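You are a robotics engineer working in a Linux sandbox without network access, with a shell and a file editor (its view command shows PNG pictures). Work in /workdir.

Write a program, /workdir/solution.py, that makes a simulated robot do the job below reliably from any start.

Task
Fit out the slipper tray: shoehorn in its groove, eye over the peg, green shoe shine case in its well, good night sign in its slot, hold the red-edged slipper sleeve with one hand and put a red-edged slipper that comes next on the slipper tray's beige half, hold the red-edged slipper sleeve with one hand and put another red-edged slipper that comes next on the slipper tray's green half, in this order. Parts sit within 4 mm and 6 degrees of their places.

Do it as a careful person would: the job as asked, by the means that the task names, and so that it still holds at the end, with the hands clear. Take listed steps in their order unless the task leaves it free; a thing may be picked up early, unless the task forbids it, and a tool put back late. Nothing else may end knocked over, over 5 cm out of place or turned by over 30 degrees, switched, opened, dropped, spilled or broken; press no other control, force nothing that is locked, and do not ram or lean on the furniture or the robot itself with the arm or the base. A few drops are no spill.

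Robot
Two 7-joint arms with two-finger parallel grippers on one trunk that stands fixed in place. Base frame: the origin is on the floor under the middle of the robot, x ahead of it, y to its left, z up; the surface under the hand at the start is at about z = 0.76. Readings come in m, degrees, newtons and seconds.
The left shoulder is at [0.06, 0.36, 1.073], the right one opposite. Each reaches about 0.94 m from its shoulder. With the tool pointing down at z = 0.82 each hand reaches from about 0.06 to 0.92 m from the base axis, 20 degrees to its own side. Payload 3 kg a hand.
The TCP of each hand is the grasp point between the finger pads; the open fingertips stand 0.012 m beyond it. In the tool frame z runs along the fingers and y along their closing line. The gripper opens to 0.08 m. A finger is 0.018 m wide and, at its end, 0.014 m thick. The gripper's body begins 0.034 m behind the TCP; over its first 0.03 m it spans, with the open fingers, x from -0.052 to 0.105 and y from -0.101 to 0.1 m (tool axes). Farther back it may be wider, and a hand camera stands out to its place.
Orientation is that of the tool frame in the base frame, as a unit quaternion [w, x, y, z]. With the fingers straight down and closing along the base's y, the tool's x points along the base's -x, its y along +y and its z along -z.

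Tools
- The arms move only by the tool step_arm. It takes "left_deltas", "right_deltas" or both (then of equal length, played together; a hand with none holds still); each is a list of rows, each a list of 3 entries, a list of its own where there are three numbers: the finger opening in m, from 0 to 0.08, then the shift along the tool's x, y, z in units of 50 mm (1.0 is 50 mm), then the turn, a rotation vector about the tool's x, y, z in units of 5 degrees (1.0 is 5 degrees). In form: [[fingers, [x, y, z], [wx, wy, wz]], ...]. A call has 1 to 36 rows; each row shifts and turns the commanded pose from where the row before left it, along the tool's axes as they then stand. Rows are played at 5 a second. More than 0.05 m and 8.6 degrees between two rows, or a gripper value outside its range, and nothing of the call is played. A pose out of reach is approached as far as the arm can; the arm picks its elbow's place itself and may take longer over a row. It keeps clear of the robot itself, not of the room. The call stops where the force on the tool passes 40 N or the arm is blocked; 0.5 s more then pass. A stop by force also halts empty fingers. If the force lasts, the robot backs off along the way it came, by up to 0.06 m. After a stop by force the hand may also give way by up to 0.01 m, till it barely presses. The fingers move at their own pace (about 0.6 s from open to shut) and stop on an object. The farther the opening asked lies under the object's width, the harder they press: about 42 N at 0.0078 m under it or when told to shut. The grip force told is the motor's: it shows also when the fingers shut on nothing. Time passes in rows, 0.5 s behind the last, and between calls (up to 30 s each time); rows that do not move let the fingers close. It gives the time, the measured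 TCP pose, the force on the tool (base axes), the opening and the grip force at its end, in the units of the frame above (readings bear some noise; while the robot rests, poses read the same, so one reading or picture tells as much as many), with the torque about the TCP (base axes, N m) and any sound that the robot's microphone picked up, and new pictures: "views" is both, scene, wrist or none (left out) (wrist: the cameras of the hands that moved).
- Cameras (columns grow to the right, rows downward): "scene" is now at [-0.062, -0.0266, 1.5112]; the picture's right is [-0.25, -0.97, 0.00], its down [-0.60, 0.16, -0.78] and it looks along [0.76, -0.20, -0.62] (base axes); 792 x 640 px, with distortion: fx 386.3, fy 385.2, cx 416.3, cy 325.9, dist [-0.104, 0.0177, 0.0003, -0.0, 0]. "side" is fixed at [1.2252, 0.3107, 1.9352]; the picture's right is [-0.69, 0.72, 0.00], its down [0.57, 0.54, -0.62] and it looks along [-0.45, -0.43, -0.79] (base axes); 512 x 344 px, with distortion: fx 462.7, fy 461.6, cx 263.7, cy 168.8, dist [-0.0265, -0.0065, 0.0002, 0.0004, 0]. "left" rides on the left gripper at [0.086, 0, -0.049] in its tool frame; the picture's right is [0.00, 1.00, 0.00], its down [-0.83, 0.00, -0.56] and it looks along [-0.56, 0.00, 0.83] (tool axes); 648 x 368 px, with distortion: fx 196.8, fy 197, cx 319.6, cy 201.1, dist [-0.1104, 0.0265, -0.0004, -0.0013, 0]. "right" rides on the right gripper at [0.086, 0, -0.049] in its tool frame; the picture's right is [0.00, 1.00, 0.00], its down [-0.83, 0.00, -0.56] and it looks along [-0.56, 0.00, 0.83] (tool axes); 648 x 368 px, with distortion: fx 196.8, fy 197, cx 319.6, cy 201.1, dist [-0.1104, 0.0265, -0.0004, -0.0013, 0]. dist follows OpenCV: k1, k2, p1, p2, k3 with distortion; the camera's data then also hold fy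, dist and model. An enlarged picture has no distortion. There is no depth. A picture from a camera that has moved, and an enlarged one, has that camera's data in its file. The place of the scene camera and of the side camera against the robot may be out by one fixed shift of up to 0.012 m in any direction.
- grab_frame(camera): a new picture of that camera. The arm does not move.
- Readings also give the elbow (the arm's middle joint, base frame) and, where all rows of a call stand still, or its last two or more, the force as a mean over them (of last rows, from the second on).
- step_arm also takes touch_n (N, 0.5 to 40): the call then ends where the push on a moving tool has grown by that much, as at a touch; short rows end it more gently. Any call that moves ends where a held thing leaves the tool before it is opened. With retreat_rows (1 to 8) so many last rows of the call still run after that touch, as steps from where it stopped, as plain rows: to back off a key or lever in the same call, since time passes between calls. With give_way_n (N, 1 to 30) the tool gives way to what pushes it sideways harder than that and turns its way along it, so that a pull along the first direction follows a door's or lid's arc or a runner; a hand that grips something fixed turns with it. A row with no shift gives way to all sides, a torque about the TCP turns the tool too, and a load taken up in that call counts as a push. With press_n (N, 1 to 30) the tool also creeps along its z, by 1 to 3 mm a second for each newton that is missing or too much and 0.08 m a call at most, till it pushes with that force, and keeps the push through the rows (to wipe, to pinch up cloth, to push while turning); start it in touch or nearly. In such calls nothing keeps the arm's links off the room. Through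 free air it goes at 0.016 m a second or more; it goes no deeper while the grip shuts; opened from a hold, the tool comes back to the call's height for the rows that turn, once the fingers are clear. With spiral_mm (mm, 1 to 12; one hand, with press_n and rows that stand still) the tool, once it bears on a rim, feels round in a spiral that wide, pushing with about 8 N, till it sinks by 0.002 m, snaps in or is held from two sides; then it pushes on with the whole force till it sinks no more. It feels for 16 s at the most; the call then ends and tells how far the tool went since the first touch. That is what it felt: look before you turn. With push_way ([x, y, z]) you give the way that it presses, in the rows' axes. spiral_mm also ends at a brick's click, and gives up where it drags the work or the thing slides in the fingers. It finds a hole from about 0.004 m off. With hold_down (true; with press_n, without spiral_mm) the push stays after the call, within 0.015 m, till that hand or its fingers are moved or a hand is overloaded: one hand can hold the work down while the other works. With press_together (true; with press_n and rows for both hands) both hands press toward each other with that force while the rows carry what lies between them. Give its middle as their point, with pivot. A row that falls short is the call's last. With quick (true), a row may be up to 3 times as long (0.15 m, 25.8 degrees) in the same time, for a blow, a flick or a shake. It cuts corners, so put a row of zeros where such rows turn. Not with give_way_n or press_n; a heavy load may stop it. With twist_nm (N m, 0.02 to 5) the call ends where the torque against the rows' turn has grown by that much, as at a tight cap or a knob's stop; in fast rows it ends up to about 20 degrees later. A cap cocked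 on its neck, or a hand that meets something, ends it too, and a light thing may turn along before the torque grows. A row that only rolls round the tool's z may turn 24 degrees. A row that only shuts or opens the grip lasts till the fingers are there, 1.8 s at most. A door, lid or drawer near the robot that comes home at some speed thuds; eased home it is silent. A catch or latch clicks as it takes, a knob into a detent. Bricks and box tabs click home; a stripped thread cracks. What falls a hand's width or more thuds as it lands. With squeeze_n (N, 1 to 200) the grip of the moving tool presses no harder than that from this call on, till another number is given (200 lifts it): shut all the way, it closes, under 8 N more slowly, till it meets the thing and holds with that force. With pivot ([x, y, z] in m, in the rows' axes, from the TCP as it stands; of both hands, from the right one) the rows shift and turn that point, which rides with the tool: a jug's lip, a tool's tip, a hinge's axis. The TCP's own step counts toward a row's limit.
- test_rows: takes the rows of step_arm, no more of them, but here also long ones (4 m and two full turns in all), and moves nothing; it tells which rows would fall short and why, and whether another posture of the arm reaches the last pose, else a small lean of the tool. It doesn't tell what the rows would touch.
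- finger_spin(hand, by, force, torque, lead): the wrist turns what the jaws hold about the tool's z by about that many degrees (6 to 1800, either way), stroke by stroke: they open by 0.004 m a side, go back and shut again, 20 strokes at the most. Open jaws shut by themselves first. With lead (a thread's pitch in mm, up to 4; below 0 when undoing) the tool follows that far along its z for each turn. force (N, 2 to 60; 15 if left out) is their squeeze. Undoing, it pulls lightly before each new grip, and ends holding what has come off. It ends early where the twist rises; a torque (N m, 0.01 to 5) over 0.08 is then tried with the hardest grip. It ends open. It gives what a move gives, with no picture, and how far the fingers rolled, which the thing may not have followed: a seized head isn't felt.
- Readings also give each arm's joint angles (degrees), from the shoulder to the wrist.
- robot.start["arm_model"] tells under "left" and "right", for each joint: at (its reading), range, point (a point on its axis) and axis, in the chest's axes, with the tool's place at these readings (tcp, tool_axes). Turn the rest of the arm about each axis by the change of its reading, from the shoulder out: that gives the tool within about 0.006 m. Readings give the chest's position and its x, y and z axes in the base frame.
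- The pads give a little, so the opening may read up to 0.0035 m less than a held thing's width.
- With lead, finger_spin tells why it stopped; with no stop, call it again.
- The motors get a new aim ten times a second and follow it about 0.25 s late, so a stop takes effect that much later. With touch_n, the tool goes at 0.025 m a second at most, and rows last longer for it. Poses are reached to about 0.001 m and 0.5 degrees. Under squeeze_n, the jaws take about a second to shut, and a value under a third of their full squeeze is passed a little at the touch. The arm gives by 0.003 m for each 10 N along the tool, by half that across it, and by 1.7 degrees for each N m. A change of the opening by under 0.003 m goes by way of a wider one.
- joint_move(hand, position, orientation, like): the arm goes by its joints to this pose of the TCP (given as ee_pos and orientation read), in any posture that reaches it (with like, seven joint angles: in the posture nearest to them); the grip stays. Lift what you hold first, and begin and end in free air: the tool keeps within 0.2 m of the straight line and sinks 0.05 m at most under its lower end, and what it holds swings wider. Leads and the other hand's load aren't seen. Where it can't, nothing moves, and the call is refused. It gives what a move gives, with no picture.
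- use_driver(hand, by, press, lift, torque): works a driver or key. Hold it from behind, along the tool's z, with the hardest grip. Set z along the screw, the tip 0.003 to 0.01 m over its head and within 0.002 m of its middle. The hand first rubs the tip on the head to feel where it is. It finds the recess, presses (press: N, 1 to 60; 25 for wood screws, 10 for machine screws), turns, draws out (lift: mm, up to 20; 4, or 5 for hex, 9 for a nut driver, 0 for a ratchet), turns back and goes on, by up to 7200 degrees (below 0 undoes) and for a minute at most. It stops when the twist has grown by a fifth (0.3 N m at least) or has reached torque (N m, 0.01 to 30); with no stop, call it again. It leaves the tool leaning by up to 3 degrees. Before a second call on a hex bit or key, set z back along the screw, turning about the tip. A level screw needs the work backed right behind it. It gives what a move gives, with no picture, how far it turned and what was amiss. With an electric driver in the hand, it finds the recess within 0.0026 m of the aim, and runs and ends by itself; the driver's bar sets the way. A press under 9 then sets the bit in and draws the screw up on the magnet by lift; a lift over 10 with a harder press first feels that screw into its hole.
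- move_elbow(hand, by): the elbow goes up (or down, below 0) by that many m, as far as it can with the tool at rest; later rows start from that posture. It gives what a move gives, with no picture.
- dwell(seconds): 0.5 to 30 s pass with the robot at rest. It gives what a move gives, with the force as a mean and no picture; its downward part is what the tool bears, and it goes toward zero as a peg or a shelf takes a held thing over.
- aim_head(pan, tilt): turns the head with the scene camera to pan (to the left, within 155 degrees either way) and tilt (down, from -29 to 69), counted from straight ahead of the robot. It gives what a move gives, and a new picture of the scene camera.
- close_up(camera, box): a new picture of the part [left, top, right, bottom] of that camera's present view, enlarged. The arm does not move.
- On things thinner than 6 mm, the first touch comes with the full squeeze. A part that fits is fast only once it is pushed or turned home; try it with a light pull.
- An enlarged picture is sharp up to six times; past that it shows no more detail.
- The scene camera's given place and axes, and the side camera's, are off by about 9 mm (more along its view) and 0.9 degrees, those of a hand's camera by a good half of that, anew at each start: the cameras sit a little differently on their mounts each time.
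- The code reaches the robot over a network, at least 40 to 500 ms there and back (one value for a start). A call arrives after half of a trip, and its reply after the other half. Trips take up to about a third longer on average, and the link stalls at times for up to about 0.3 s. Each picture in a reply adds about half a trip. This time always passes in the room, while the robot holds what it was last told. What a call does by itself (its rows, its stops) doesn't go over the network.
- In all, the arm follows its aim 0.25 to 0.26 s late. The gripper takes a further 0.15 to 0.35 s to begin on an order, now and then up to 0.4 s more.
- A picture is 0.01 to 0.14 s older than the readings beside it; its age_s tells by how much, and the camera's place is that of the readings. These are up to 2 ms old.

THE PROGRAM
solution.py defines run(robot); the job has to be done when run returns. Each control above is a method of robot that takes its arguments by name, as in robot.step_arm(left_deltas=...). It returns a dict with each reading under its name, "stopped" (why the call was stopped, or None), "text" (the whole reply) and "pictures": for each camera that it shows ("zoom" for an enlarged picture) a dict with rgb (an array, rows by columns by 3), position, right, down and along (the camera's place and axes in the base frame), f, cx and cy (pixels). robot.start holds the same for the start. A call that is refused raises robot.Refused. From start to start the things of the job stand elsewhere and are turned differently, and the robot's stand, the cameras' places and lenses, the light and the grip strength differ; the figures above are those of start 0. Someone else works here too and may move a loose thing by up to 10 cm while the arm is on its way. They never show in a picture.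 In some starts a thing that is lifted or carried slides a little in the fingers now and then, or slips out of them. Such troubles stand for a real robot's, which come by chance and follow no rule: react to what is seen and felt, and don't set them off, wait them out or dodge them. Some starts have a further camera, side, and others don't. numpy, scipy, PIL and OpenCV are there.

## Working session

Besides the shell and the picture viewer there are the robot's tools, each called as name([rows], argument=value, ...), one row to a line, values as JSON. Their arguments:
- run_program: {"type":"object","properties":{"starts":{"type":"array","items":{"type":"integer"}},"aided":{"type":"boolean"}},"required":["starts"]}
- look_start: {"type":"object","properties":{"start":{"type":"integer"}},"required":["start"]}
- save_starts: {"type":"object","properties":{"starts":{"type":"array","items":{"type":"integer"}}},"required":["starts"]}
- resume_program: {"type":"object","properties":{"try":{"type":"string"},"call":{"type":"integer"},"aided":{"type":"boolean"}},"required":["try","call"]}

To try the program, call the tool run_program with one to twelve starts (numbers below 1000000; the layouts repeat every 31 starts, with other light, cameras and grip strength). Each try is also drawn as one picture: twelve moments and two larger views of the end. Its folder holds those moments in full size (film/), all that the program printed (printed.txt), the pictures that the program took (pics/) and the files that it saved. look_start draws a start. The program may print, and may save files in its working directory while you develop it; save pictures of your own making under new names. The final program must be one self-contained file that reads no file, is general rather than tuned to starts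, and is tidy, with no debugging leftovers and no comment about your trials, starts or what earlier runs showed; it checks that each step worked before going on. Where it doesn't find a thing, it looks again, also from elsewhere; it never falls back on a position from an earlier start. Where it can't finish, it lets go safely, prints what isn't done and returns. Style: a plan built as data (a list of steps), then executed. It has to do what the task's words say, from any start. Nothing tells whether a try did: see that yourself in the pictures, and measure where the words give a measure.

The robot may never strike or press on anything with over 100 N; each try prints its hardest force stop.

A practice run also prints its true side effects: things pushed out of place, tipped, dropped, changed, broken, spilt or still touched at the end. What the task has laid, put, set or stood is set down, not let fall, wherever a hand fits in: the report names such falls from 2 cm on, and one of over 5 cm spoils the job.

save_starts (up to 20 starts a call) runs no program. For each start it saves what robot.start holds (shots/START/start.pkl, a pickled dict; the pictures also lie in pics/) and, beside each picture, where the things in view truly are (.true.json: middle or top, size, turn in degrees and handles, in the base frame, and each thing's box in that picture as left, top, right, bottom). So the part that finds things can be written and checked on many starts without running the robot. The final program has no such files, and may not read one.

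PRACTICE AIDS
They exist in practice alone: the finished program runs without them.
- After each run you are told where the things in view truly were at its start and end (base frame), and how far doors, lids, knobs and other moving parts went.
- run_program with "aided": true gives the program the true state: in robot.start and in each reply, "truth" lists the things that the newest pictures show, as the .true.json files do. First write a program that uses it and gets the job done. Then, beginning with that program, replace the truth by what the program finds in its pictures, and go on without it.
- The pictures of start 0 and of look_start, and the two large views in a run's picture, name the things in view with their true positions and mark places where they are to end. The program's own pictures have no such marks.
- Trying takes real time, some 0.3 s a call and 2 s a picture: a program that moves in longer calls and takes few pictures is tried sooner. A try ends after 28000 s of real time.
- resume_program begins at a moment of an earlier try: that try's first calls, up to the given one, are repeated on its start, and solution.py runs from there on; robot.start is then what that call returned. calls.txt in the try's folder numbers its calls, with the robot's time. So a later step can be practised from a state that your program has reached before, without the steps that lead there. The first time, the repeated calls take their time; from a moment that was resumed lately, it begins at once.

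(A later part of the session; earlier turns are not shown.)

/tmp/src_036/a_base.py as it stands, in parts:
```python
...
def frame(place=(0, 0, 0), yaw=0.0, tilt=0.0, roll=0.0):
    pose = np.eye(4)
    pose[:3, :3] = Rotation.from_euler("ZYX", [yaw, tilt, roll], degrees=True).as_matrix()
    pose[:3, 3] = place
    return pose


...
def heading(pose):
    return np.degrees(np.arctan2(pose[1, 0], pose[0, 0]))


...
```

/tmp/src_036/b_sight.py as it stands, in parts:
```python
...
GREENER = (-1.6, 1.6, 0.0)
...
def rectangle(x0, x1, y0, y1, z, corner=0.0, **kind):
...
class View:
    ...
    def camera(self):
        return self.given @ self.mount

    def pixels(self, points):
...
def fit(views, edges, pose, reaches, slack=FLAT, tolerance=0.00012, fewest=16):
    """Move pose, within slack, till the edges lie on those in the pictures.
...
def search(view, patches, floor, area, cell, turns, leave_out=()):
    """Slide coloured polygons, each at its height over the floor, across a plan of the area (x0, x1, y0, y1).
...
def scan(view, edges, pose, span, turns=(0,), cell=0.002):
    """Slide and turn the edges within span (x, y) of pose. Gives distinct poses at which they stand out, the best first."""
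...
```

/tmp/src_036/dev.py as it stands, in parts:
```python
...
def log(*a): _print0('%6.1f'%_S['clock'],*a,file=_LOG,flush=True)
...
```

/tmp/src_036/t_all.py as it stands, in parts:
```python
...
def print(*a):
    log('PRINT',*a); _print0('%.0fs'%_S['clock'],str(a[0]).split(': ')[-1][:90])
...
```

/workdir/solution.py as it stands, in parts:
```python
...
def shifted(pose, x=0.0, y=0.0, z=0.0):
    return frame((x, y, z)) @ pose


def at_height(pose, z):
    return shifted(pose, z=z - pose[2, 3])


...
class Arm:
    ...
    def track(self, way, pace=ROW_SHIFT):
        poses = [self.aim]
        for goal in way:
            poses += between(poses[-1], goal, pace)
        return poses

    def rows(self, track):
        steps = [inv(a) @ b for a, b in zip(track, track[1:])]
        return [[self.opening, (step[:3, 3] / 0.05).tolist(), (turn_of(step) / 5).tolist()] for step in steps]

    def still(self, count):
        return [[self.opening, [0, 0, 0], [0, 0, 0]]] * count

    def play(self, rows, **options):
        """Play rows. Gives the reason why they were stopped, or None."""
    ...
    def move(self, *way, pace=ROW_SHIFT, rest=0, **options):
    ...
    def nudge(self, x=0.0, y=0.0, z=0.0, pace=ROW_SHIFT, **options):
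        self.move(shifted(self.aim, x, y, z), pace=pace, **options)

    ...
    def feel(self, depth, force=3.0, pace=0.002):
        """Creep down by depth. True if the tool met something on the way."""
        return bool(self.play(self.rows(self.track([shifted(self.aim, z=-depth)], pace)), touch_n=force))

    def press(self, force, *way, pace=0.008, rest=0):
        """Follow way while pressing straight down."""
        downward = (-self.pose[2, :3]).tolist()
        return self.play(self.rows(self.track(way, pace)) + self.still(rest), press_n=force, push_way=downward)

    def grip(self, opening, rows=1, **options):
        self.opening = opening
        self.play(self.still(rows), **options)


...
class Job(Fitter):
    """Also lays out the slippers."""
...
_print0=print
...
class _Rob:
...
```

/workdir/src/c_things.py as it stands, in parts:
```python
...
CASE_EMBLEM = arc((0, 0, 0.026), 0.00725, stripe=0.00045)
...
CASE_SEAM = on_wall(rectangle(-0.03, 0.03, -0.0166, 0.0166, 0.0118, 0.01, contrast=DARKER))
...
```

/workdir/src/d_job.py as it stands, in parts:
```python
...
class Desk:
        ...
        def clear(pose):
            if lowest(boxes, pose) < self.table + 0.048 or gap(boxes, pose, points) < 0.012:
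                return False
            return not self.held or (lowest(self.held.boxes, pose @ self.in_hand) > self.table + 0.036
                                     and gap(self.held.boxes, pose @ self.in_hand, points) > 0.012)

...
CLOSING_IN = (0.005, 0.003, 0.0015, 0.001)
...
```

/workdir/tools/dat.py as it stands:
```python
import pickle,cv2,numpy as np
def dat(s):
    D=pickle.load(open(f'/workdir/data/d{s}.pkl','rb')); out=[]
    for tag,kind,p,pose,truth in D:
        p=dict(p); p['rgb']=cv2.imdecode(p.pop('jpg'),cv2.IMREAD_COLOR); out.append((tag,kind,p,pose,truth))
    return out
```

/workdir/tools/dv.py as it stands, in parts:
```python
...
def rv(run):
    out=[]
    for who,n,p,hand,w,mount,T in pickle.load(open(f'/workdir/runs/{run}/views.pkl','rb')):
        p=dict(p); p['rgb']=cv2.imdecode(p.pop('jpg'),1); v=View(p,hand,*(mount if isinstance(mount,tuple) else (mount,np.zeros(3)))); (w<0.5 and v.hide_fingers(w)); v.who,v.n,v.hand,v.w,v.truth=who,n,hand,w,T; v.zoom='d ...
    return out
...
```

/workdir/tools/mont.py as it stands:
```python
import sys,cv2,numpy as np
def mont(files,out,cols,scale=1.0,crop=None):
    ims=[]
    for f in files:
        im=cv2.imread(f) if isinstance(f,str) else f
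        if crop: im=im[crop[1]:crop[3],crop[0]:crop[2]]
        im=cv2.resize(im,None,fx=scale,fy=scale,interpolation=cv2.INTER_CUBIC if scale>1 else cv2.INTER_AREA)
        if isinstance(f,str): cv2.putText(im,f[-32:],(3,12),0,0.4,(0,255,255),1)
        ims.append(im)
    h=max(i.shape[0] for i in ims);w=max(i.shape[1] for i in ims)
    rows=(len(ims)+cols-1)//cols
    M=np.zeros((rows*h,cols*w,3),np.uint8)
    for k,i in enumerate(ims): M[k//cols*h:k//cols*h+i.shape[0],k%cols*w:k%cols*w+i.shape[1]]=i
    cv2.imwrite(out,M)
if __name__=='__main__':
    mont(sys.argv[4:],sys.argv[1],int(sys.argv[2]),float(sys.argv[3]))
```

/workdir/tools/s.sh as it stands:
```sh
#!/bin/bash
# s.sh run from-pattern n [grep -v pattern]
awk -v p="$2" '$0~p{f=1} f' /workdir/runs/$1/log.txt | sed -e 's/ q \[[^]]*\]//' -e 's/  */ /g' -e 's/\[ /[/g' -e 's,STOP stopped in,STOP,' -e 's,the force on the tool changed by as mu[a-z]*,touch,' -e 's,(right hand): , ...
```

```bash
cd /workdir && cat > tools/t34.py <<'E'
import re,glob,sys
for d in sorted(glob.glob('/workdir/runs/03[1279]*')+glob.glob('/workdir/runs/038*')):
    out=[];last=None;on=False
    for l in open(d+'/log.txt'):
        m=re.search(r' w([\d.]+)/[\d.]+ g(\d+)/',l)
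        if 'PRINT' in l and 'left hand' in l: out.append('P!')
        if not m: continue
        w,g=float(m.group(1)),int(m.group(2))
        if w>6: 
            if last: out.append('|')
            last=None; continue
        ev='left the to' in l and '(left hand)' in l
        if last is None or abs(w-last[0])>0.35 or abs(g-last[1])>max(2,0.5*last[1]) or ev or (g<2)!=(last[1]<2):
            out.append('%.1f/%d%s'%(w,g,'[LEFT %s]'%l.split()[2].split('<')[1][:6] if ev else '')); last=(w,g)
    if out: print(d[14:].replace('start',''),' '.join(out)[:170])
E
python3 tools/t34.py; W=170 tools/s.sh 037_start68 "== hold the sleeve" 50 "fit |SLEEVE|SLIP|redness|travel<find_heel" | cut -c1-150 | head -42
```

```text
031_33 1.5/24 |
031_44 1.4/36 |
031_47 2.1/3 | 1.8/4 | 1.6/20 |
031_49 1.9/22 |
031_52 1.6/29 |
031_59 1.4/7 | 1.5/7 | 1.8/3 | 1.8/4 |
032_31 1.5/36 |
032_33 1.5/24 |
032_34 1.9/5 |
032_38 1.7/2 0.6/0 P! | 2.1/2 P! | 1.6/21 |
032_44 1.5/37 |
032_47 1.7/5 |
032_49 1.4/22 |
032_51 2.0/29 |
032_52 2.1/7 |
032_56 1.6/9 |
032_59 1.8/3 |
037_63 1.7/30 |
037_68 1.8/1 0.1/16 P! | 1.9/3 0.3/0[LEFT drag_h] P! | 1.6/2 2.0/2 0.7/0[LEFT drag_h] P! | 2.3/4 1.8/4 |
037_71 1.7/28 |
037_75 1.8/7 |
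037_76 1.7/4 |
037_80 1.8/3 1.0/0[LEFT drag_h] |
037_90 1.8/29 |
147.2 == hold the sleeve and put a slipper on the beige half
156.0 #103 move<travel<find_sleeve r 35 [588.8 94.6 959.9 -90.3 41.7 -0.3] F [0.1, -0.2, 0.4] w79.8/0.0 g0/16 
156.0 spot slipper sleeve [589.6 63.4 760. 0. -0. 89.8]
161.3 #105 move<hold_sleeve l 17 [592. 347.2 805. -90.3 0.2 -0.1] F [-1.0, 0.9, 0.0] w29.7/0.0 g0/17 
163.7 #107 feel<pinch_film<hold_sleeve l 9 [593. 348.6 790.3 -90.3 0.2 -0.1] F [-0.7, 0.9, 1.3] w29.7/0.0 g0/16 STOP row 6 (left hand): touch 
165.2 #108 press<pinch_film<hold_sleeve l 4 [593.4 348.5 789.9 -90.3 0.1 -0.1] F [-0.6, 0.0, 4.4] w29.8/0.0 g0/16 
171.9 #109 press<pinch_film<hold_sleeve l 6 [593.6 348.4 790.2 -90. -0.1 0.1] F [0.5, 1.2, 6.3] w1.8/0.0 g1/17 
174.8 #110 move<hold_sleeve l 10 [590.5 416.3 866.8 -90.5 0.3 -0.2] F [-0.3, -0.3, -0.3] w1.7/0.0 g1/17 
176.3 -- find_heel heel [589. 177.2 763.5 0. 0. 90. ]
176.3 -- is_bare False heel [589. 177.2 763.5 0. 0. 90. ]
179.3 #114 move<drag_heel r 3 [588.8 100.8 782. -90.4 30. -0.1] F [0.3, -0.7, 0.3] w1.7/0.0 g1/17 
182.8 #115 move<drag_heel r 14 [587.3 191.1 793.3 -90.4 29.9 -0.2] F [0.7, -0.1, 0.5] w1.7/0.0 g1/16 
184.7 #116 feel<drag_heel r 13 [587.7 190.9 788.1 -90.4 29.9 -0.2] F [-1.5, -0.2, 1.4] w1.7/0.0 g1/17 STOP row 5 touch 
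186.2 #117 press<drag_heel r 4 [588.2 191.6 786.7 -90.4 30. -0.1] F [-0.8, -0.2, 7.0] w1.7/0.0 g1/16 
189.8 #118 press<drag_heel r 14 [588.5 112.3 786.7 -90.2 30.1 0. ] F [0.6, 1.4, 6.9] w0.1/0.0 g16/17 
191.2 #119 move<nudge<drag_heel r 3 [587.8 101.3 801.8 -90.2 30.1 0. ] F [0.7, -0.3, 0.2] w0.1/0.0 g17/17 
191.2 PRINT beige half: the sleeve is not in the left hand
192.6 #120 move<regroup<carry_out r 3 [587.3 101.7 850.4 -90.2 30. -0. ] F [0.4, -0.5, -0.3] w0.1/0.0 g16/16 
196.2 #121 move<hold_sleeve l 14 [498.9 468.8 1078. 0.1 0. 0. ] F [1.4, 0.3, -1.1] w30.1/0.0 g0/16 
197.8 #122 move<travel<find_sleeve r 4 [590. 162.7 959.1 -90.3 41.8 -0. ] F [-0.9, 0.7, 0.3] w30.1/0.0 g0/16 
197.8 spot slipper sleeve [589.2 49. 760. 0. -0. 89.4]
203.0 #124 move<hold_sleeve l 17 [593.4 333.5 804.9 -90.8 0.2 -0. ] F [0.4, -0.3, 0.0] w30.1/0.0 g0/16 
205.4 #126 feel<pinch_film<hold_sleeve l 9 [592.5 333.3 790.6 -90.8 0.2 -0.1] F [-0.1, -0.9, 0.2] w30.1/0.0 g0/17 STOP row 6 (left hand): touch 
207.0 #127 press<pinch_film<hold_sleeve l 4 [592.6 333.2 790.1 -90.8 0.2 -0. ] F [-1.2, -0.7, 7.3] w30.1/0.0 g1/17 
213.8 #128 press<pinch_film<hold_sleeve l 6 [592.5 333.1 790.2 -90.6 -0.2 0.2] F [-1.3, 0.0, 6.9] w1.9/0.0 g3/16 
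216.6 #129 move<hold_sleeve l 10 [590.7 417.1 867.6 -90.4 0.3 -0.5] F [0.0, -0.2, -0.4] w1.8/0.0 g3/17 
223.5 #134 move<travel<survey r 12 [660.8 -199.9 1051.6 0. 22.3 -0.3] F [0.1, 0.8, -0.3] w1.8/0.0 g4/17 
223.5 spot slipper for the beige half None
227.4 #137 move<travel<survey r 6 [615.7 -418.8 1055.9 -0.4 25. -0.3] F [-0.1, -0.7, 0.3] w1.8/0.0 g4/16 
227.4 spot slipper for the beige half [734. -502.6 760. 0. 0. -81.2]
239.9 -- find_heel heel [584.9 199.4 763.4 0. 0. 85.9]
239.9 -- is_bare False heel [584.9 199.4 763.4 0. 0. 85.9]
242.6 #145 move<drag_heel r 3 [585.5 124.2 780.5 -90.5 30.2 -0.1] F [-0.4, 0.4, 0.8] w1.8/0.0 g3/16 
246.2 #146 move<drag_heel r 14 [585.5 213. 794.5 -90.5 30.2 -0.1] F [-0.3, -0.4, 0.0] w1.8/0.0 g3/17 
248.0 #147 feel<drag_heel r 13 [585.6 213.4 790.3 -90.5 30.3 -0.1] F [-1.0, 1.3, 0.6] w1.8/0.0 g3/16 STOP row 5 touch 
249.5 #148 press<drag_heel r 4 [585.4 214.3 787.6 -90.6 30.4 0.1] F [0.0, 1.7, 5.0] w1.9/0.0 g3/16 
252.3 #149 press<drag_heel r 17 [585.9 161.4 787. -90.4 30.5 0.2] F [-0.7, 0.5, 0.5] w0.3/0.0 g0/17 STOP row 11 (left hand): the held thing left the t
253.7 #150 move<nudge<drag_heel r 3 [585.3 151.4 806. -90.4 30.5 0.2] F [0.4, -0.6, 0.3] w0.3/0.0 g0/16 
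253.7 PRINT beige half: the sleeve is not in the left hand
255.0 #151 move<regroup<carry_out r 3 [585.4 150.6 849.2 -90.4 30.5 0.2] F [0.3, -0.2, -0.3] w0.3/0.0 g0/16 
258.8 #152 move<hold_sleeve l 14 [499.6 469.3 1079.3 0. 0. 0.2] F [0.3, -0.4, -0.5] w30.4/0.0 g0/16 
260.3 #153 move<travel<find_sleeve r 4 [590.8 162.8 959.1 -90.5 41.8 -0.2] F [-0.2, -0.2, 0.5] w30.4/0.0 g0/16 
```

```bash
cd /workdir; python3 - <<'E'
import re,glob
for d in sorted(glob.glob('/workdir/runs/02[4-9]*')+glob.glob('/workdir/runs/03[0127]*')):
    L=[l for l in open(d+'/log.txt') if re.search(r' #\d+ \S+ [lr] \d+ ',l)] if glob.glob(d+'/log.txt') else []
    out=[]
    for i in range(1,len(L)-1):
        w0=re.search(r' w([\d.]+)/[\d.]+ g(\d+)/',L[i-1]); w1=re.search(r' w([\d.]+)/[\d.]+ g(\d+)/',L[i]); w2=re.search(r' w([\d.]+)/[\d.]+ g(\d+)/',L[i+1])
        if w0 and w1 and float(w0.group(1))>6>float(w1.group(1)):
            out.append('%.1fs %s/%s>%s/%s'%(float(L[i].split()[0])-float(L[i-1].split()[0]),w1.group(1),w1.group(2),w2.group(1),w2.group(2)))
    if out: print(d[14:].replace('start',''),' | '.join(out)[:150])
E
```

```text
029_18 3.5s 2.0/32>2.0/32 | 4.9s 1.4/32>1.4/32 | 6.7s 2.7/4>1.7/32 | 3.3s 1.9/28>1.9/29 | 6.7s 4.4/5>1.7/32 | 2.5s 0.2/24>0.2/25 | 6.7s 2.6/8>1.8/6 | 6.7s 2.
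030_14 6.7s 2.0/4>2.0/4 | 6.8s 2.3/4>2.3/4 | 3.9s 1.7/32>1.7/32 | 4.5s 1.8/32>1.8/32 | 3.3s 1.8/32>1.8/32 | 3.6s 1.8/32>1.8/32 | 6.7s 5.7/3>5.7/3 | 3.9s 2.0/
030_18 6.7s 1.7/8>1.7/8 | 6.7s 3.3/4>3.3/4
031_33 3.3s 1.5/24>1.5/24
031_44 2.6s 1.4/36>1.4/37
031_47 6.7s 2.1/3>30.3/0 | 6.7s 1.8/4>29.7/0 | 3.1s 1.6/20>1.6/20
031_49 3.5s 1.9/22>1.9/22
031_52 3.1s 1.6/29>1.6/29
031_59 6.8s 1.4/7>29.8/0 | 6.7s 1.5/7>29.8/0 | 6.7s 1.8/3>30.0/0 | 6.7s 1.8/4>1.7/4
032_31 3.6s 1.5/36>1.5/36
032_33 3.7s 1.5/24>1.5/24
032_34 6.6s 1.9/5>1.9/4
032_38 7.1s 1.7/2>1.7/3 | 7.1s 2.1/2>2.1/2 | 2.7s 1.6/21>1.6/21
032_44 3.1s 1.5/37>1.5/37
032_47 7.0s 1.7/5>1.9/5
032_49 3.6s 1.4/22>1.4/22
032_51 3.2s 2.0/29>2.0/29
032_52 6.7s 2.1/7>2.1/7
032_56 6.9s 1.6/9>1.6/8
032_59 6.7s 1.8/3>1.5/4
037_63 3.2s 1.7/30>1.7/30
037_68 6.7s 1.8/1>1.7/1 | 6.8s 1.9/3>1.8/3 | 6.7s 1.6/2>1.6/2 | 6.8s 2.3/4>2.3/4
037_71 3.4s 1.7/28>1.7/28
037_75 6.6s 1.8/7>1.8/7
037_76 6.7s 1.7/4>1.8/4
037_80 7.0s 1.8/3>1.9/3
037_90 3.0s 1.8/29>1.8/30
```

```bash
cd /workdir && cat src/t_pinch.py; grep -E " l [0-9]+ \[" runs/029_start18/log.txt | sed -e 's/ q \[[^]]*\]//' -e 's/  */ /g' | cut -c1-150 | sed -n 14,44p; ls runs/029_start18 | head; ls runs/029_start18/*.py runs/030_start14/*.py 2>/dev/null
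```

```text
def run(robot):
    _S['lag']=0
    job=Job(_Rob(robot)); R,L=job.right,job.left
    try:
        job.calibrate(); R.opening=0.
        S=job.find_sleeve()
        job.travel(S@tool((0.06,0,0.05),180)); R.feel(0.03,pace=0.004)
        for name,op,x,y,yaw,force in 3*(('30',0.03,0.284,0,180,6),('50',0.05,0.284,0,180,6),('50hard',0.05,0.284,0,180,12),('70',0.07,0.28,0,180,6)):
            R.play(R.still(6),press_n=28,hold_down=True)
            L.opening=op; spot=S@tool((x,y,0.05),yaw)
            L.move(shifted(spot,z=0.03),spot); L.feel(0.045,pace=0.005); z=L.pose[2,3]; t=_S['clock']
            L.press(force,rest=4); L.opening=0.; L.press(force,rest=6); w0=L.width; g0=L.readings['left_grip_force']; t=_S['clock']-t
            L.grip(0.,rows=5); w1=L.width; g1=L.readings['left_grip_force']
            out=[]
            try:
                L.nudge(0,-0.016,0.04,pace=0.015); out.append('[%.1f]'%(L.width*1e3))
                for k in range(14):
                    L.move(shifted(L.aim,0,0.0025,0.001),rest=3); F=L.readings['left_wrist_force']; out.append('%.0f'%norm(F))
                    if norm(F)>8 or L.readings['left_grip_force']<5: break
            except Setback as e: out.append('X')
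            print(name,'z%.0f t%.0f w%.1f g%.0f w%.1f g%.0f'%(z*1e3,t,w0*1e3,g0,w1*1e3,g1),' '.join(out),'w%.1f g%.0f'%(L.width*1e3,L.readings['left_grip_force']))
            L.move(S@tool((x-0.008,y,0.05),yaw),pace=0.015)
            L.grip(0.04,rows=3); L.nudge(z=0.04)
    except Exception: print(_tb.format_exc())
    dump()
 45.3 #21 move<nudge<run l 4 [588. 231.4 837.7 -90. -0.2 0. ] F [-0.1, -1.5, -0.9] w1.4/0.0 g32/23 
 46.9 #22 move<run<<module> l 4 [588.3 234.3 839.8 -90. -0.2 0. ] F [0.0, -1.6, -1.4] w1.4/0.0 g32/23 
 48.4 #23 move<run<<module> l 4 [587.7 238.3 839.9 -90. -0.2 0. ] F [-0.3, -0.9, -0.9] w1.4/0.0 g32/23 
 49.9 #24 move<run<<module> l 4 [587.2 241.7 841.2 -90. -0.2 0. ] F [0.2, -0.9, -0.9] w1.4/0.0 g32/23 
 51.4 #25 move<run<<module> l 4 [587.3 245. 842. -90. -0.2 0. ] F [-0.5, -0.5, 0.3] w1.4/0.0 g32/23 
 52.9 #26 move<run<<module> l 4 [586.6 247.9 842.8 -90. -0.2 0. ] F [0.7, -0.1, -0.4] w1.4/0.0 g32/23 
 54.4 #27 move<run<<module> l 4 [586.9 251.1 844.3 -90. -0.2 0. ] F [-0.3, 0.0, 0.7] w1.4/0.0 g32/23 
 56.0 #28 move<run<<module> l 4 [587. 253. 844.8 -90. -0.2 0. ] F [0.5, -0.5, 0.3] w1.4/0.0 g32/23 
 57.5 #29 move<run<<module> l 4 [587. 255.7 846.3 -90. -0.2 0. ] F [-0.4, 0.0, -0.3] w1.4/0.0 g32/23 
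 59.0 #30 move<run<<module> l 4 [586.4 259.6 847.2 -90. -0.2 0. ] F [-0.1, 0.3, -0.5] w1.4/0.0 g32/23 
 60.5 #31 move<run<<module> l 4 [586.4 262.5 848.3 -90. -0.2 0. ] F [-0.1, -0.3, -0.4] w1.4/0.0 g32/23 
 62.0 #32 move<run<<module> l 4 [586.2 234.7 809.7 -90. -0.2 0. ] F [0.6, 0.0, 0.3] w1.4/0.0 g32/23 
 63.7 #33 grip<run<<module> l 3 [586.3 234.4 809.9 -90. 0.2 0. ] F [0.2, -0.3, 0.4] w39.9/0.0 g0/23 
 64.8 #34 move<nudge<run l 2 [587.6 233.9 868.5 -90. 0.2 0. ] F [0.3, -0.1, -0.1] w39.9/0.0 g0/23 
 66.3 #35 move<run<<module> l 3 [584.2 237.7 806.2 -90. 0.2 0. ] F [0.1, -1.2, 0.5] w29.6/0.0 g0/23 
 68.3 #36 feel<run<<module> l 10 [586.7 239. 790.8 -90. 0.2 0.1] F [0.0, -1.6, 1.9] w29.6/0.0 g0/23 STOP stopped in row 6 (left hand): the force on th
 69.8 #37 press<run<<module> l 4 [587.2 238.9 790.4 -90. 0.1 0.2] F [-1.5, 0.6, 13.6] w29.6/0.0 g0/23 
 76.5 #38 press<run<<module> l 6 [588.2 239.1 790.5 -90. -0.1 0.4] F [0.9, 0.2, 12.6] w2.7/0.0 g4/23 
 78.0 #39 move<nudge<run l 4 [588.3 239.1 833.9 -90.1 -0.2 -0.2] F [0.3, -1.0, 0.4] w1.7/0.0 g32/23 
 79.5 #40 move<run<<module> l 4 [587.6 241.3 836.1 -90.1 -0.2 -0.2] F [-0.5, 0.4, -0.6] w1.7/0.0 g32/23 
 81.2 #41 grip<run<<module> l 3 [587.6 241.6 836.1 -90.1 -0.2 -0.2] F [-0.2, 0.2, 0.5] w40.1/0.0 g0/23 
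 82.3 #42 move<nudge<run l 2 [586.9 239.8 895.3 -90. -0.2 -0.2] F [-1.0, 0.4, 0.5] w40.1/0.0 g0/23 
 83.7 #43 move<run<<module> l 3 [589.7 250.4 807.7 -90.2 0.4 0.2] F [-0.4, -0.5, 0.8] w49.6/0.0 g0/22 
 85.6 #44 feel<run<<module> l 10 [587.5 249.6 790.9 -90.2 0.4 0.2] F [0.4, 0.0, 1.8] w49.6/0.0 g0/23 STOP stopped in row 6 (left hand): the force on t
 87.1 #45 press<run<<module> l 4 [587.8 249.8 790.5 -90.1 0.3 0.3] F [-2.1, 0.0, 7.0] w49.6/0.0 g0/23 
 90.4 #46 press<run<<module> l 6 [588.3 249.9 790.5 -90.2 0.1 0.6] F [0.4, 1.4, 7.4] w1.9/0.0 g28/23 
 91.9 #47 move<nudge<run l 4 [587.6 248.5 836.8 -90.2 0.3 0.3] F [0.3, 0.6, -0.5] w1.9/0.0 g29/24 
 93.4 #48 move<run<<module> l 4 [588. 251.2 837.8 -90.2 0.3 0.3] F [-0.5, -0.7, 0.4] w1.9/0.0 g28/23 
 95.0 #49 move<run<<module> l 4 [587.6 255.3 839.8 -90.2 0.3 0.3] F [0.0, 0.2, 0.4] w1.9/0.0 g29/24 
 96.5 #50 move<run<<module> l 4 [587.9 258.5 840.8 -90.2 0.3 0.3] F [0.2, 0.4, 0.0] w1.9/0.0 g29/23 
 98.0 #51 move<run<<module> l 4 [588.1 261.7 841.5 -90.2 0.3 0.2] F [-0.3, 0.9, -0.2] w1.9/0.0 g29/23 
calls.txt
film
film.png
log.txt
pics
printed.txt
solution.py
runs/029_start18/solution.py
runs/030_start14/solution.py
```

```bash
cd /workdir && grep -c squeeze_n runs/028_start14/solution.py runs/029_start18/solution.py; grep -n "squeeze_n" runs/028_start14/solution.py runs/029_start18/solution.py | cut -c1-170; cat > src/t_pinch2.py <<'E'
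def run(robot):
    _S['lag']=0
    job=Job(_Rob(robot)); R,L=job.right,job.left; spot=at_height(L.pose,0.805); out=[]
    def rd(): return '%.1f/%.0f'%(L.width*1e3,L.squeeze)
    try:
        for n,kind in enumerate('AABCABCABCBC'):
            L.opening=0.03
            if n: L.move(shifted(spot,z=0.02),spot,squeeze_n=200); L.feel(0.035,pace=0.004); L.press(6,rest=4)
            t=_S['clock']; L.opening=0.0; o=[kind]
            if kind=='A': L.press(6,rest=6)
            if kind=='B': L.play(L.still(6),press_n=6,squeeze_n=30)
            if kind=='C': L.opening=0.03; L.nudge(z=-0.002); L.grip(0.0,rows=6)
            o+=['%.1fs'%(_S['clock']-t),rd()]
            if L.squeeze<10: L.grip(0.0,rows=4,squeeze_n=30); o+=['sq',rd()]
            L.play(L.rows(L.track([shifted(L.aim,z=0.035)],0.015))); o+=['up',rd()]
            if L.squeeze<10: L.grip(0.0,rows=4,squeeze_n=25); o+=['sq',rd()]
            print(' '.join(o))
            L.play(L.rows(L.track([at_height(spot,0.797)],0.015))); L.grip(0.04,rows=3)
    except Exception: print(_tb.format_exc())
E
cat src/{a_base,b_sight,c_things,d_job,e_slippers,dev,t_pinch2}.py > solution.py; sed -n 107,110p runs/037_start68/calls.txt | cut -c1-150
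```

```text
runs/028_start14/solution.py:2
runs/029_start18/solution.py:2
runs/028_start14/solution.py:897:        arm.grip(0.0, rows=2, squeeze_n=PART_SQUEEZE)
runs/028_start14/solution.py:1102:        arm.grip(0.0, rows=4, squeeze_n=HEEL_SQUEEZE)
runs/029_start18/solution.py:897:        arm.grip(0.0, rows=2, squeeze_n=PART_SQUEEZE)
runs/029_start18/solution.py:1102:        arm.grip(0.0, rows=4, squeeze_n=HEEL_SQUEEZE)
107 163.7 s step_arm
108 165.2 s step_arm
109 171.9 s step_arm
110 174.8 s step_arm
```

resume_program(try="037_start68", call=108)

```text
start 68: the program ran to its end; ended at 374 s after 101 calls; force stops 0; side effects: turndown sleeve is still touched; picture: runs/038_start68/film.png
truly, at the start (base frame, m): shoehorn middle [0.528, -0.052, 0.768], turned -12.0 degrees; shoe shine case middle [0.626, -0.118, 0.773], turned -101.0 degrees; good night sign middle [0.655, -0.009, 0.792], turned -90.0 degrees; red-edged slipper middle [0.59, 0.246, 0.773]; red-edged slipper sleeve middle [0.59, 0.224, 0.769]; slipper tray's beige half top [0.89, -0.174, 0.765], turned -90.0 degrees; red-edged slipper middle [0.59, 0.245, 0.764]; slipper tray's green half top [0.759, -0.174, 0.765], turned -90.0 degrees; coaster middle [0.76, 0.295, 0.763], turned -90.0 degrees; sponge middle [0.755, 0.13, 0.776]; coaster middle [0.76, 0.42, 0.763], turned -90.0 degrees; sign holder middle [0.655, -0.009, 0.767], turned -90.0 degrees; slipper tray middle [0.834, -0.15, 0.775], turned -90.0 degrees; slipper sleeve middle [0.774, -0.509, 0.769]
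truly, at the end (base frame, m): shoehorn middle [0.833, 0.003, 0.78], turned -91.0 degrees; shoe shine case middle [0.699, 0.005, 0.785], turned -91.0 degrees; good night sign middle [0.932, -0.177, 0.792], turned -91.0 degrees; red-edged slipper middle [0.585, 0.27, 0.773]; red-edged slipper sleeve middle [0.586, 0.271, 0.774]; slipper tray's beige half top [0.854, -0.175, 0.765], turned -91.0 degrees; red-edged slipper middle [0.585, 0.269, 0.764]; slipper tray's green half top [0.723, -0.173, 0.765], turned -91.0 degrees; coaster middle [0.76, 0.295, 0.763], turned -90.0 degrees; coaster middle [0.76, 0.42, 0.763], turned -90.0 degrees; sign holder middle [0.638, -0.009, 0.767], turned -91.0 degrees; sponge middle [0.755, 0.13, 0.776]; slipper tray middle [0.798, -0.15, 0.775], turned -91.0 degrees; wooden tray middle [0.99, 0.265, 0.791], turned -90.0 degrees
A 171.9s 1.8/1 sq 1.8/1 up 1.7/1 sq 1.7/1
A 6.7s 1.9/3 sq 1.9/4 up 1.9/4 sq 1.9/3
B 3.2s 1.9/21 up 1.9/21
C 7.7s 2.6/3 sq 2.6/3 up 1.7/20
A 6.8s 2.2/4 sq 2.2/4 up 2.1/4 sq 2.1/4
B 3.4s 1.8/21 up 1.5/22
C 7.8s 2.8/4 sq 2.8/3 up 2.1/3 sq 2.1/2
A 6.7s 1.7/4 sq 1.7/4 up 1.9/4 sq 1.9/4
B 6.8s 1.9/4 sq 1.9/4 up 1.8/4 sq 1.8/4
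C 7.7s 3.6/2 sq 3.6/3 up 1.6/22
B 3.8s 1.7/21 up 1.8/21
C 7.7s 2.9/4 sq 2.9/4 up 2.3/3 sq 2.3/3
```

```bash
cd /workdir && cat > src/t_pinch2.py <<'E'
def run(robot):
    _S['lag']=0; _S['clock']=robot.start['clock']
    job=Job(_Rob(robot)); R,L=job.right,job.left; spot=at_height(L.pose,0.805); out=[]
    def rd(): return '%.1f/%.1f'%(L.width*1e3,L.squeeze)
    try:
        for n,(sq,force) in enumerate(4*[(30,6),(15,6),(60,6),(30,3)]):
            L.opening=0.03
            if n: L.move(spot); L.feel(0.035,pace=0.004); L.press(force,rest=4)
            t=_S['clock']; L.opening=0.0; o=['%d %d'%(sq,force)]
            L.play(L.still(6),press_n=force,squeeze_n=sq)
            o+=['%.1fs'%(_S['clock']-t),rd()]
            if L.squeeze<10: L.play(L.rows(L.track([shifted(L.aim,z=0.012)],0.015))); o+=['up',rd()]
            out.append(' '.join(o)); L.grip(0.03,rows=3)
    except Exception: print(_tb.format_exc())
    for k in range(4): _print0(' | '.join(out[k::4]))
E
cat src/{a_base,b_sight,c_things,d_job,e_slippers,dev,t_pinch2}.py > solution.py
```

```text
(no output)
```

resume_program(try="037_start80", call=84)

```text
start 80: the program ran to its end; ended at 330 s after 81 calls; force stops 0; side effects: turndown sleeve is still touched; picture: runs/039_start80/film.png
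truly, at the start (base frame, m): shoehorn middle [0.556, -0.119, 0.768], turned -171.0 degrees; shoe shine case middle [0.601, -0.33, 0.773], turned 72.0 degrees; good night sign middle [0.638, -0.186, 0.792], turned -106.0 degrees; red-edged slipper middle [0.59, 0.145, 0.764]; red-edged slipper sleeve middle [0.59, 0.124, 0.769]; slipper tray's beige half top [0.89, -0.274, 0.765], turned -90.0 degrees; red-edged slipper middle [0.59, 0.146, 0.773]; slipper tray's green half top [0.759, -0.274, 0.765], turned -90.0 degrees; sign holder middle [0.638, -0.186, 0.767], turned -106.0 degrees; coaster middle [0.76, 0.195, 0.763], turned -90.0 degrees; sponge middle [0.755, 0.03, 0.776]; coaster middle [0.76, 0.32, 0.763], turned -90.0 degrees; slipper tray middle [0.834, -0.25, 0.775], turned -90.0 degrees
truly, at the end (base frame, m): shoehorn middle [0.838, -0.096, 0.78], turned -91.0 degrees; shoe shine case middle [0.704, -0.095, 0.785], turned 90.0 degrees; good night sign middle [0.937, -0.276, 0.792], turned -91.0 degrees; red-edged slipper middle [0.59, 0.147, 0.764]; red-edged slipper sleeve middle [0.588, 0.136, 0.771]; slipper tray's beige half top [0.859, -0.275, 0.765], turned -91.0 degrees; red-edged slipper middle [0.59, 0.147, 0.774]; slipper tray's green half top [0.728, -0.273, 0.765], turned -91.0 degrees; coaster middle [0.76, 0.195, 0.763], turned -90.0 degrees; coaster middle [0.76, 0.32, 0.763], turned -90.0 degrees; sponge middle [0.755, 0.03, 0.776]; sign holder middle [0.633, -0.186, 0.767], turned -102.0 degrees; slipper tray middle [0.803, -0.25, 0.775], turned -91.0 degrees; wooden tray middle [0.99, 0.165, 0.791], turned -90.0 degrees
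30 6 3.2s 1.6/35.9 | 30 6 3.3s 1.8/36.0 | 30 6 3.4s 1.6/35.8 | 30 6 3.1s 1.7/36.3
15 6 3.5s 1.9/15.2 | 15 6 3.5s 1.6/15.5 | 15 6 3.5s 1.7/15.0 | 15 6 3.7s 2.0/15.2
60 6 6.9s 2.0/4.2 up 2.0/4.0 | 60 6 6.9s 2.0/4.3 up 1.9/4.2 | 60 6 6.9s 1.8/4.4 up 1.8/4.9 | 60 6 6.9s 1.8/4.6 up 1.7/4.0
30 3 2.9s 1.5/36.3 | 30 3 3.3s 1.7/36.0 | 30 3 3.3s 1.8/35.9 | 30 3 3.3s 1.7/36.2
```

```bash
cd /workdir && ls runs | tail -3 && diff <(cat /tmp/src_036/{a_base,b_sight,e_slippers}.py) <(cat src/{a_base,b_sight,e_slippers}.py) | wc -l
grep -h "fit > " runs/03[1237]*/log.txt >/dev/null; python3 - <<'E'
import re,glob,numpy as np
rows=[]
for d in sorted(glob.glob('/workdir/runs/02[2-6]*')+glob.glob('/workdir/runs/03[12347]*')):
    L=open(d+'/log.txt').read().splitlines() if glob.glob(d+'/log.txt') else []
    step=''
    for i,l in enumerate(L):
        if '== ' in l: step=l.split('== ')[1][8:16]
        if 'travel<insert' in l and 'STOP' not in l:
            best=None
            for m in L[i+1:i+9]:
                g=re.search(r'fit <genexpr> #\d+ share ([\d.]+) change \[([^]]*)\] at \[([^]]*)\]',m)
                if g and (best is None or float(g.group(1))>best[0]): best=(float(g.group(1)),np.array(g.group(3).split(),float))
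            p=re.search(r' r \d+ \[([^]]*)\]',l)
            if best and p and best[0]>0.6:
                dz=np.array(p.group(1).split(),float)[:3]-best[1][:3]; rows.append((round(dz[2],1),round(float(np.hypot(*dz[:2])),1),step,d[14:]))
rows.sort(reverse=True); print(len(rows)); print([r for r in rows if r[0]>3])
E
```

```text
037_start90
038_start68
039_start80
0
73
[(np.float64(75.6), 24.4, 'good nig', '034_start0'), (np.float64(75.4), 24.5, 'good nig', '034_start0'), (np.float64(75.4), 24.5, 'good nig', '034_start0'), (np.float64(74.9), 22.9, 'good nig', '034_start16'), (np.float64(74.4), 22.9, 'good nig', '034_start16'), (np.float64(73.5), 23.1, 'good nig', '034_start16'), (np.float64(72.9), 30.4, 'good nig', '034_start9'), (np.float64(72.8), 30.5, 'good nig', '034_start9'), (np.float64(72.8), 30.5, 'good nig', '034_start9'), (np.float64(49.2), 38.6, 'shoe shi', '037_start90'), (np.float64(47.0), 53.4, 'shoehorn', '037_start76'), (np.float64(45.9), 52.3, 'shoehorn', '037_start90'), (np.float64(45.8), 54.2, 'shoehorn', '037_start63'), (np.float64(45.3), 55.0, 'shoehorn', '037_start71'), (np.float64(42.8), 0.2, 'shoehorn', '037_start76'), (np.float64(14.1), 0.2, 'shoehorn', '032_start31'), (np.float64(10.8), 0.1, 'shoehorn', '032_start38'), (np.float64(6.5), 0.5, 'shoe shi', '037_start68'), (np.float64(6.2), 0.2, 'shoehorn', '032_start42'), (np.float64(6.0), 0.2, 'shoehorn', '037_start78'), (np.float64(6.0), 0.1, 'shoehorn', '037_start68'), (np.float64(5.1), 0.2, 'shoehorn', '032_start31'), (np.float64(4.9), 0.1, 'shoehorn', '037_start67'), (np.float64(3.3), 0.6, 'shoe shi', '032_start42'), (np.float64(3.1), 1.0, 'shoe shi', '037_start78')]
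```

```bash
cd /workdir && cat > tools/t35.py <<'E'
from dv import *
V=[v for v in rv('037_start67') if v.n>80]
true=frame((0.752,-0.113,0.7655),11)
def edges(c): 
    top=rectangle(-0.0296,0.0296,-0.0163,0.0163,0.0238,0.01,contrast=c,hides_wall=True); return np.vstack([CASE_EMBLEM,top]),np.vstack([CASE_EMBLEM,top,CASE_SEAM])
seen=0
for v in V:
    d=norm(v.camera[:3,3]-true[:3,3]); u=v.pixels(true[None,:3,3])[0]
    if v.zoom or not(20<u[0]<630 and 20<u[1]<340) or not v.clear[int(u[1]),int(u[0])] or v.n>120: continue
    o='%d d%.2f'%(v.n,d)
    for c in (GREENER,(-1.6,1.0,0),(-1.6,0.6,0)):
        far,near=edges(c); p,sh=fit([v],near,true,CLOSING_IN); o+=' %.2f'%sh
    t=time.time(); g=scan(v,CASE_EMBLEM,frame((0.787,-0.175,0.7655)),(0.135,0.2),cell=0.002); o+=' ring %s %.1fs'%([int(1e3*norm((x-true)[:3,3])) for x in g],time.time()-t)
    t=time.time(); g=scan(v,edges((-1.6,1.0,0))[0],frame((0.787,-0.175,0.7655)),(0.135,0.2),range(0,180,9),cell=0.003); o+=' all %s %.1fs'%([(int(1e3*norm((x-true)[:3,3])),int(heading(x))) for x in g[:3]],time.time()-t)
    print(o)
E
python3 tools/t35.py
```

```text
Traceback (most recent call last):
  File "/workdir/tools/t35.py", line 12, in <module>
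    far,near=edges(c); p,sh=fit([v],near,true,CLOSING_IN); o+=' %.2f'%sh
                                              ^^^^^^^^^^
NameError: name 'CLOSING_IN' is not defined
```

```bash
cd /workdir && sed -i '1a CLOSING_IN=(0.005,0.003,0.0015,0.001)' tools/t35.py && python3 tools/t35.py
```

```text
83 d0.23 0.83 0.89 0.94 ring [258, 269] 0.3s all [(110, 0), (250, 81), (140, 162)] 7.1s
90 d0.19 0.80 0.83 0.86 ring [11, 111] 0.3s all [(232, 9), (77, 171), (113, 171)] 7.2s
100 d0.30 0.75 0.82 0.82 ring [22, 260] 0.3s all [(2, 9), (120, 153), (105, 153)] 8.0s
104 d0.16 0.97 0.94 0.94 ring [2, 99] 0.4s all [(2, 36), (2, 171), (2, 0)] 9.0s
107 d0.19 0.85 0.87 0.86 ring [0, 11] 0.4s all [(2, 171), (2, 9), (2, 144)] 9.5s
109 d0.41 0.45 0.48 0.46 ring [171, 190] 0.4s all [(175, 99), (49, 99), (178, 89)] 8.3s
111 d0.52 0.48 0.48 0.48 ring [267, 182] 0.4s all [(259, 0), (34, 99), (61, 99)] 7.5s
113 d0.45 0.29 0.37 0.37 ring [181, 163] 0.3s all [(162, 81), (166, 89), (166, 72)] 7.6s
115 d0.42 0.48 0.48 0.48 ring [190, 255] 0.3s all [(247, 9), (247, 171), (247, 0)] 7.5s
119 d0.36 0.67 0.81 0.79 ring [190, 11] 0.3s all [(2, 9), (2, 27), (62, 89)] 8.1s
```

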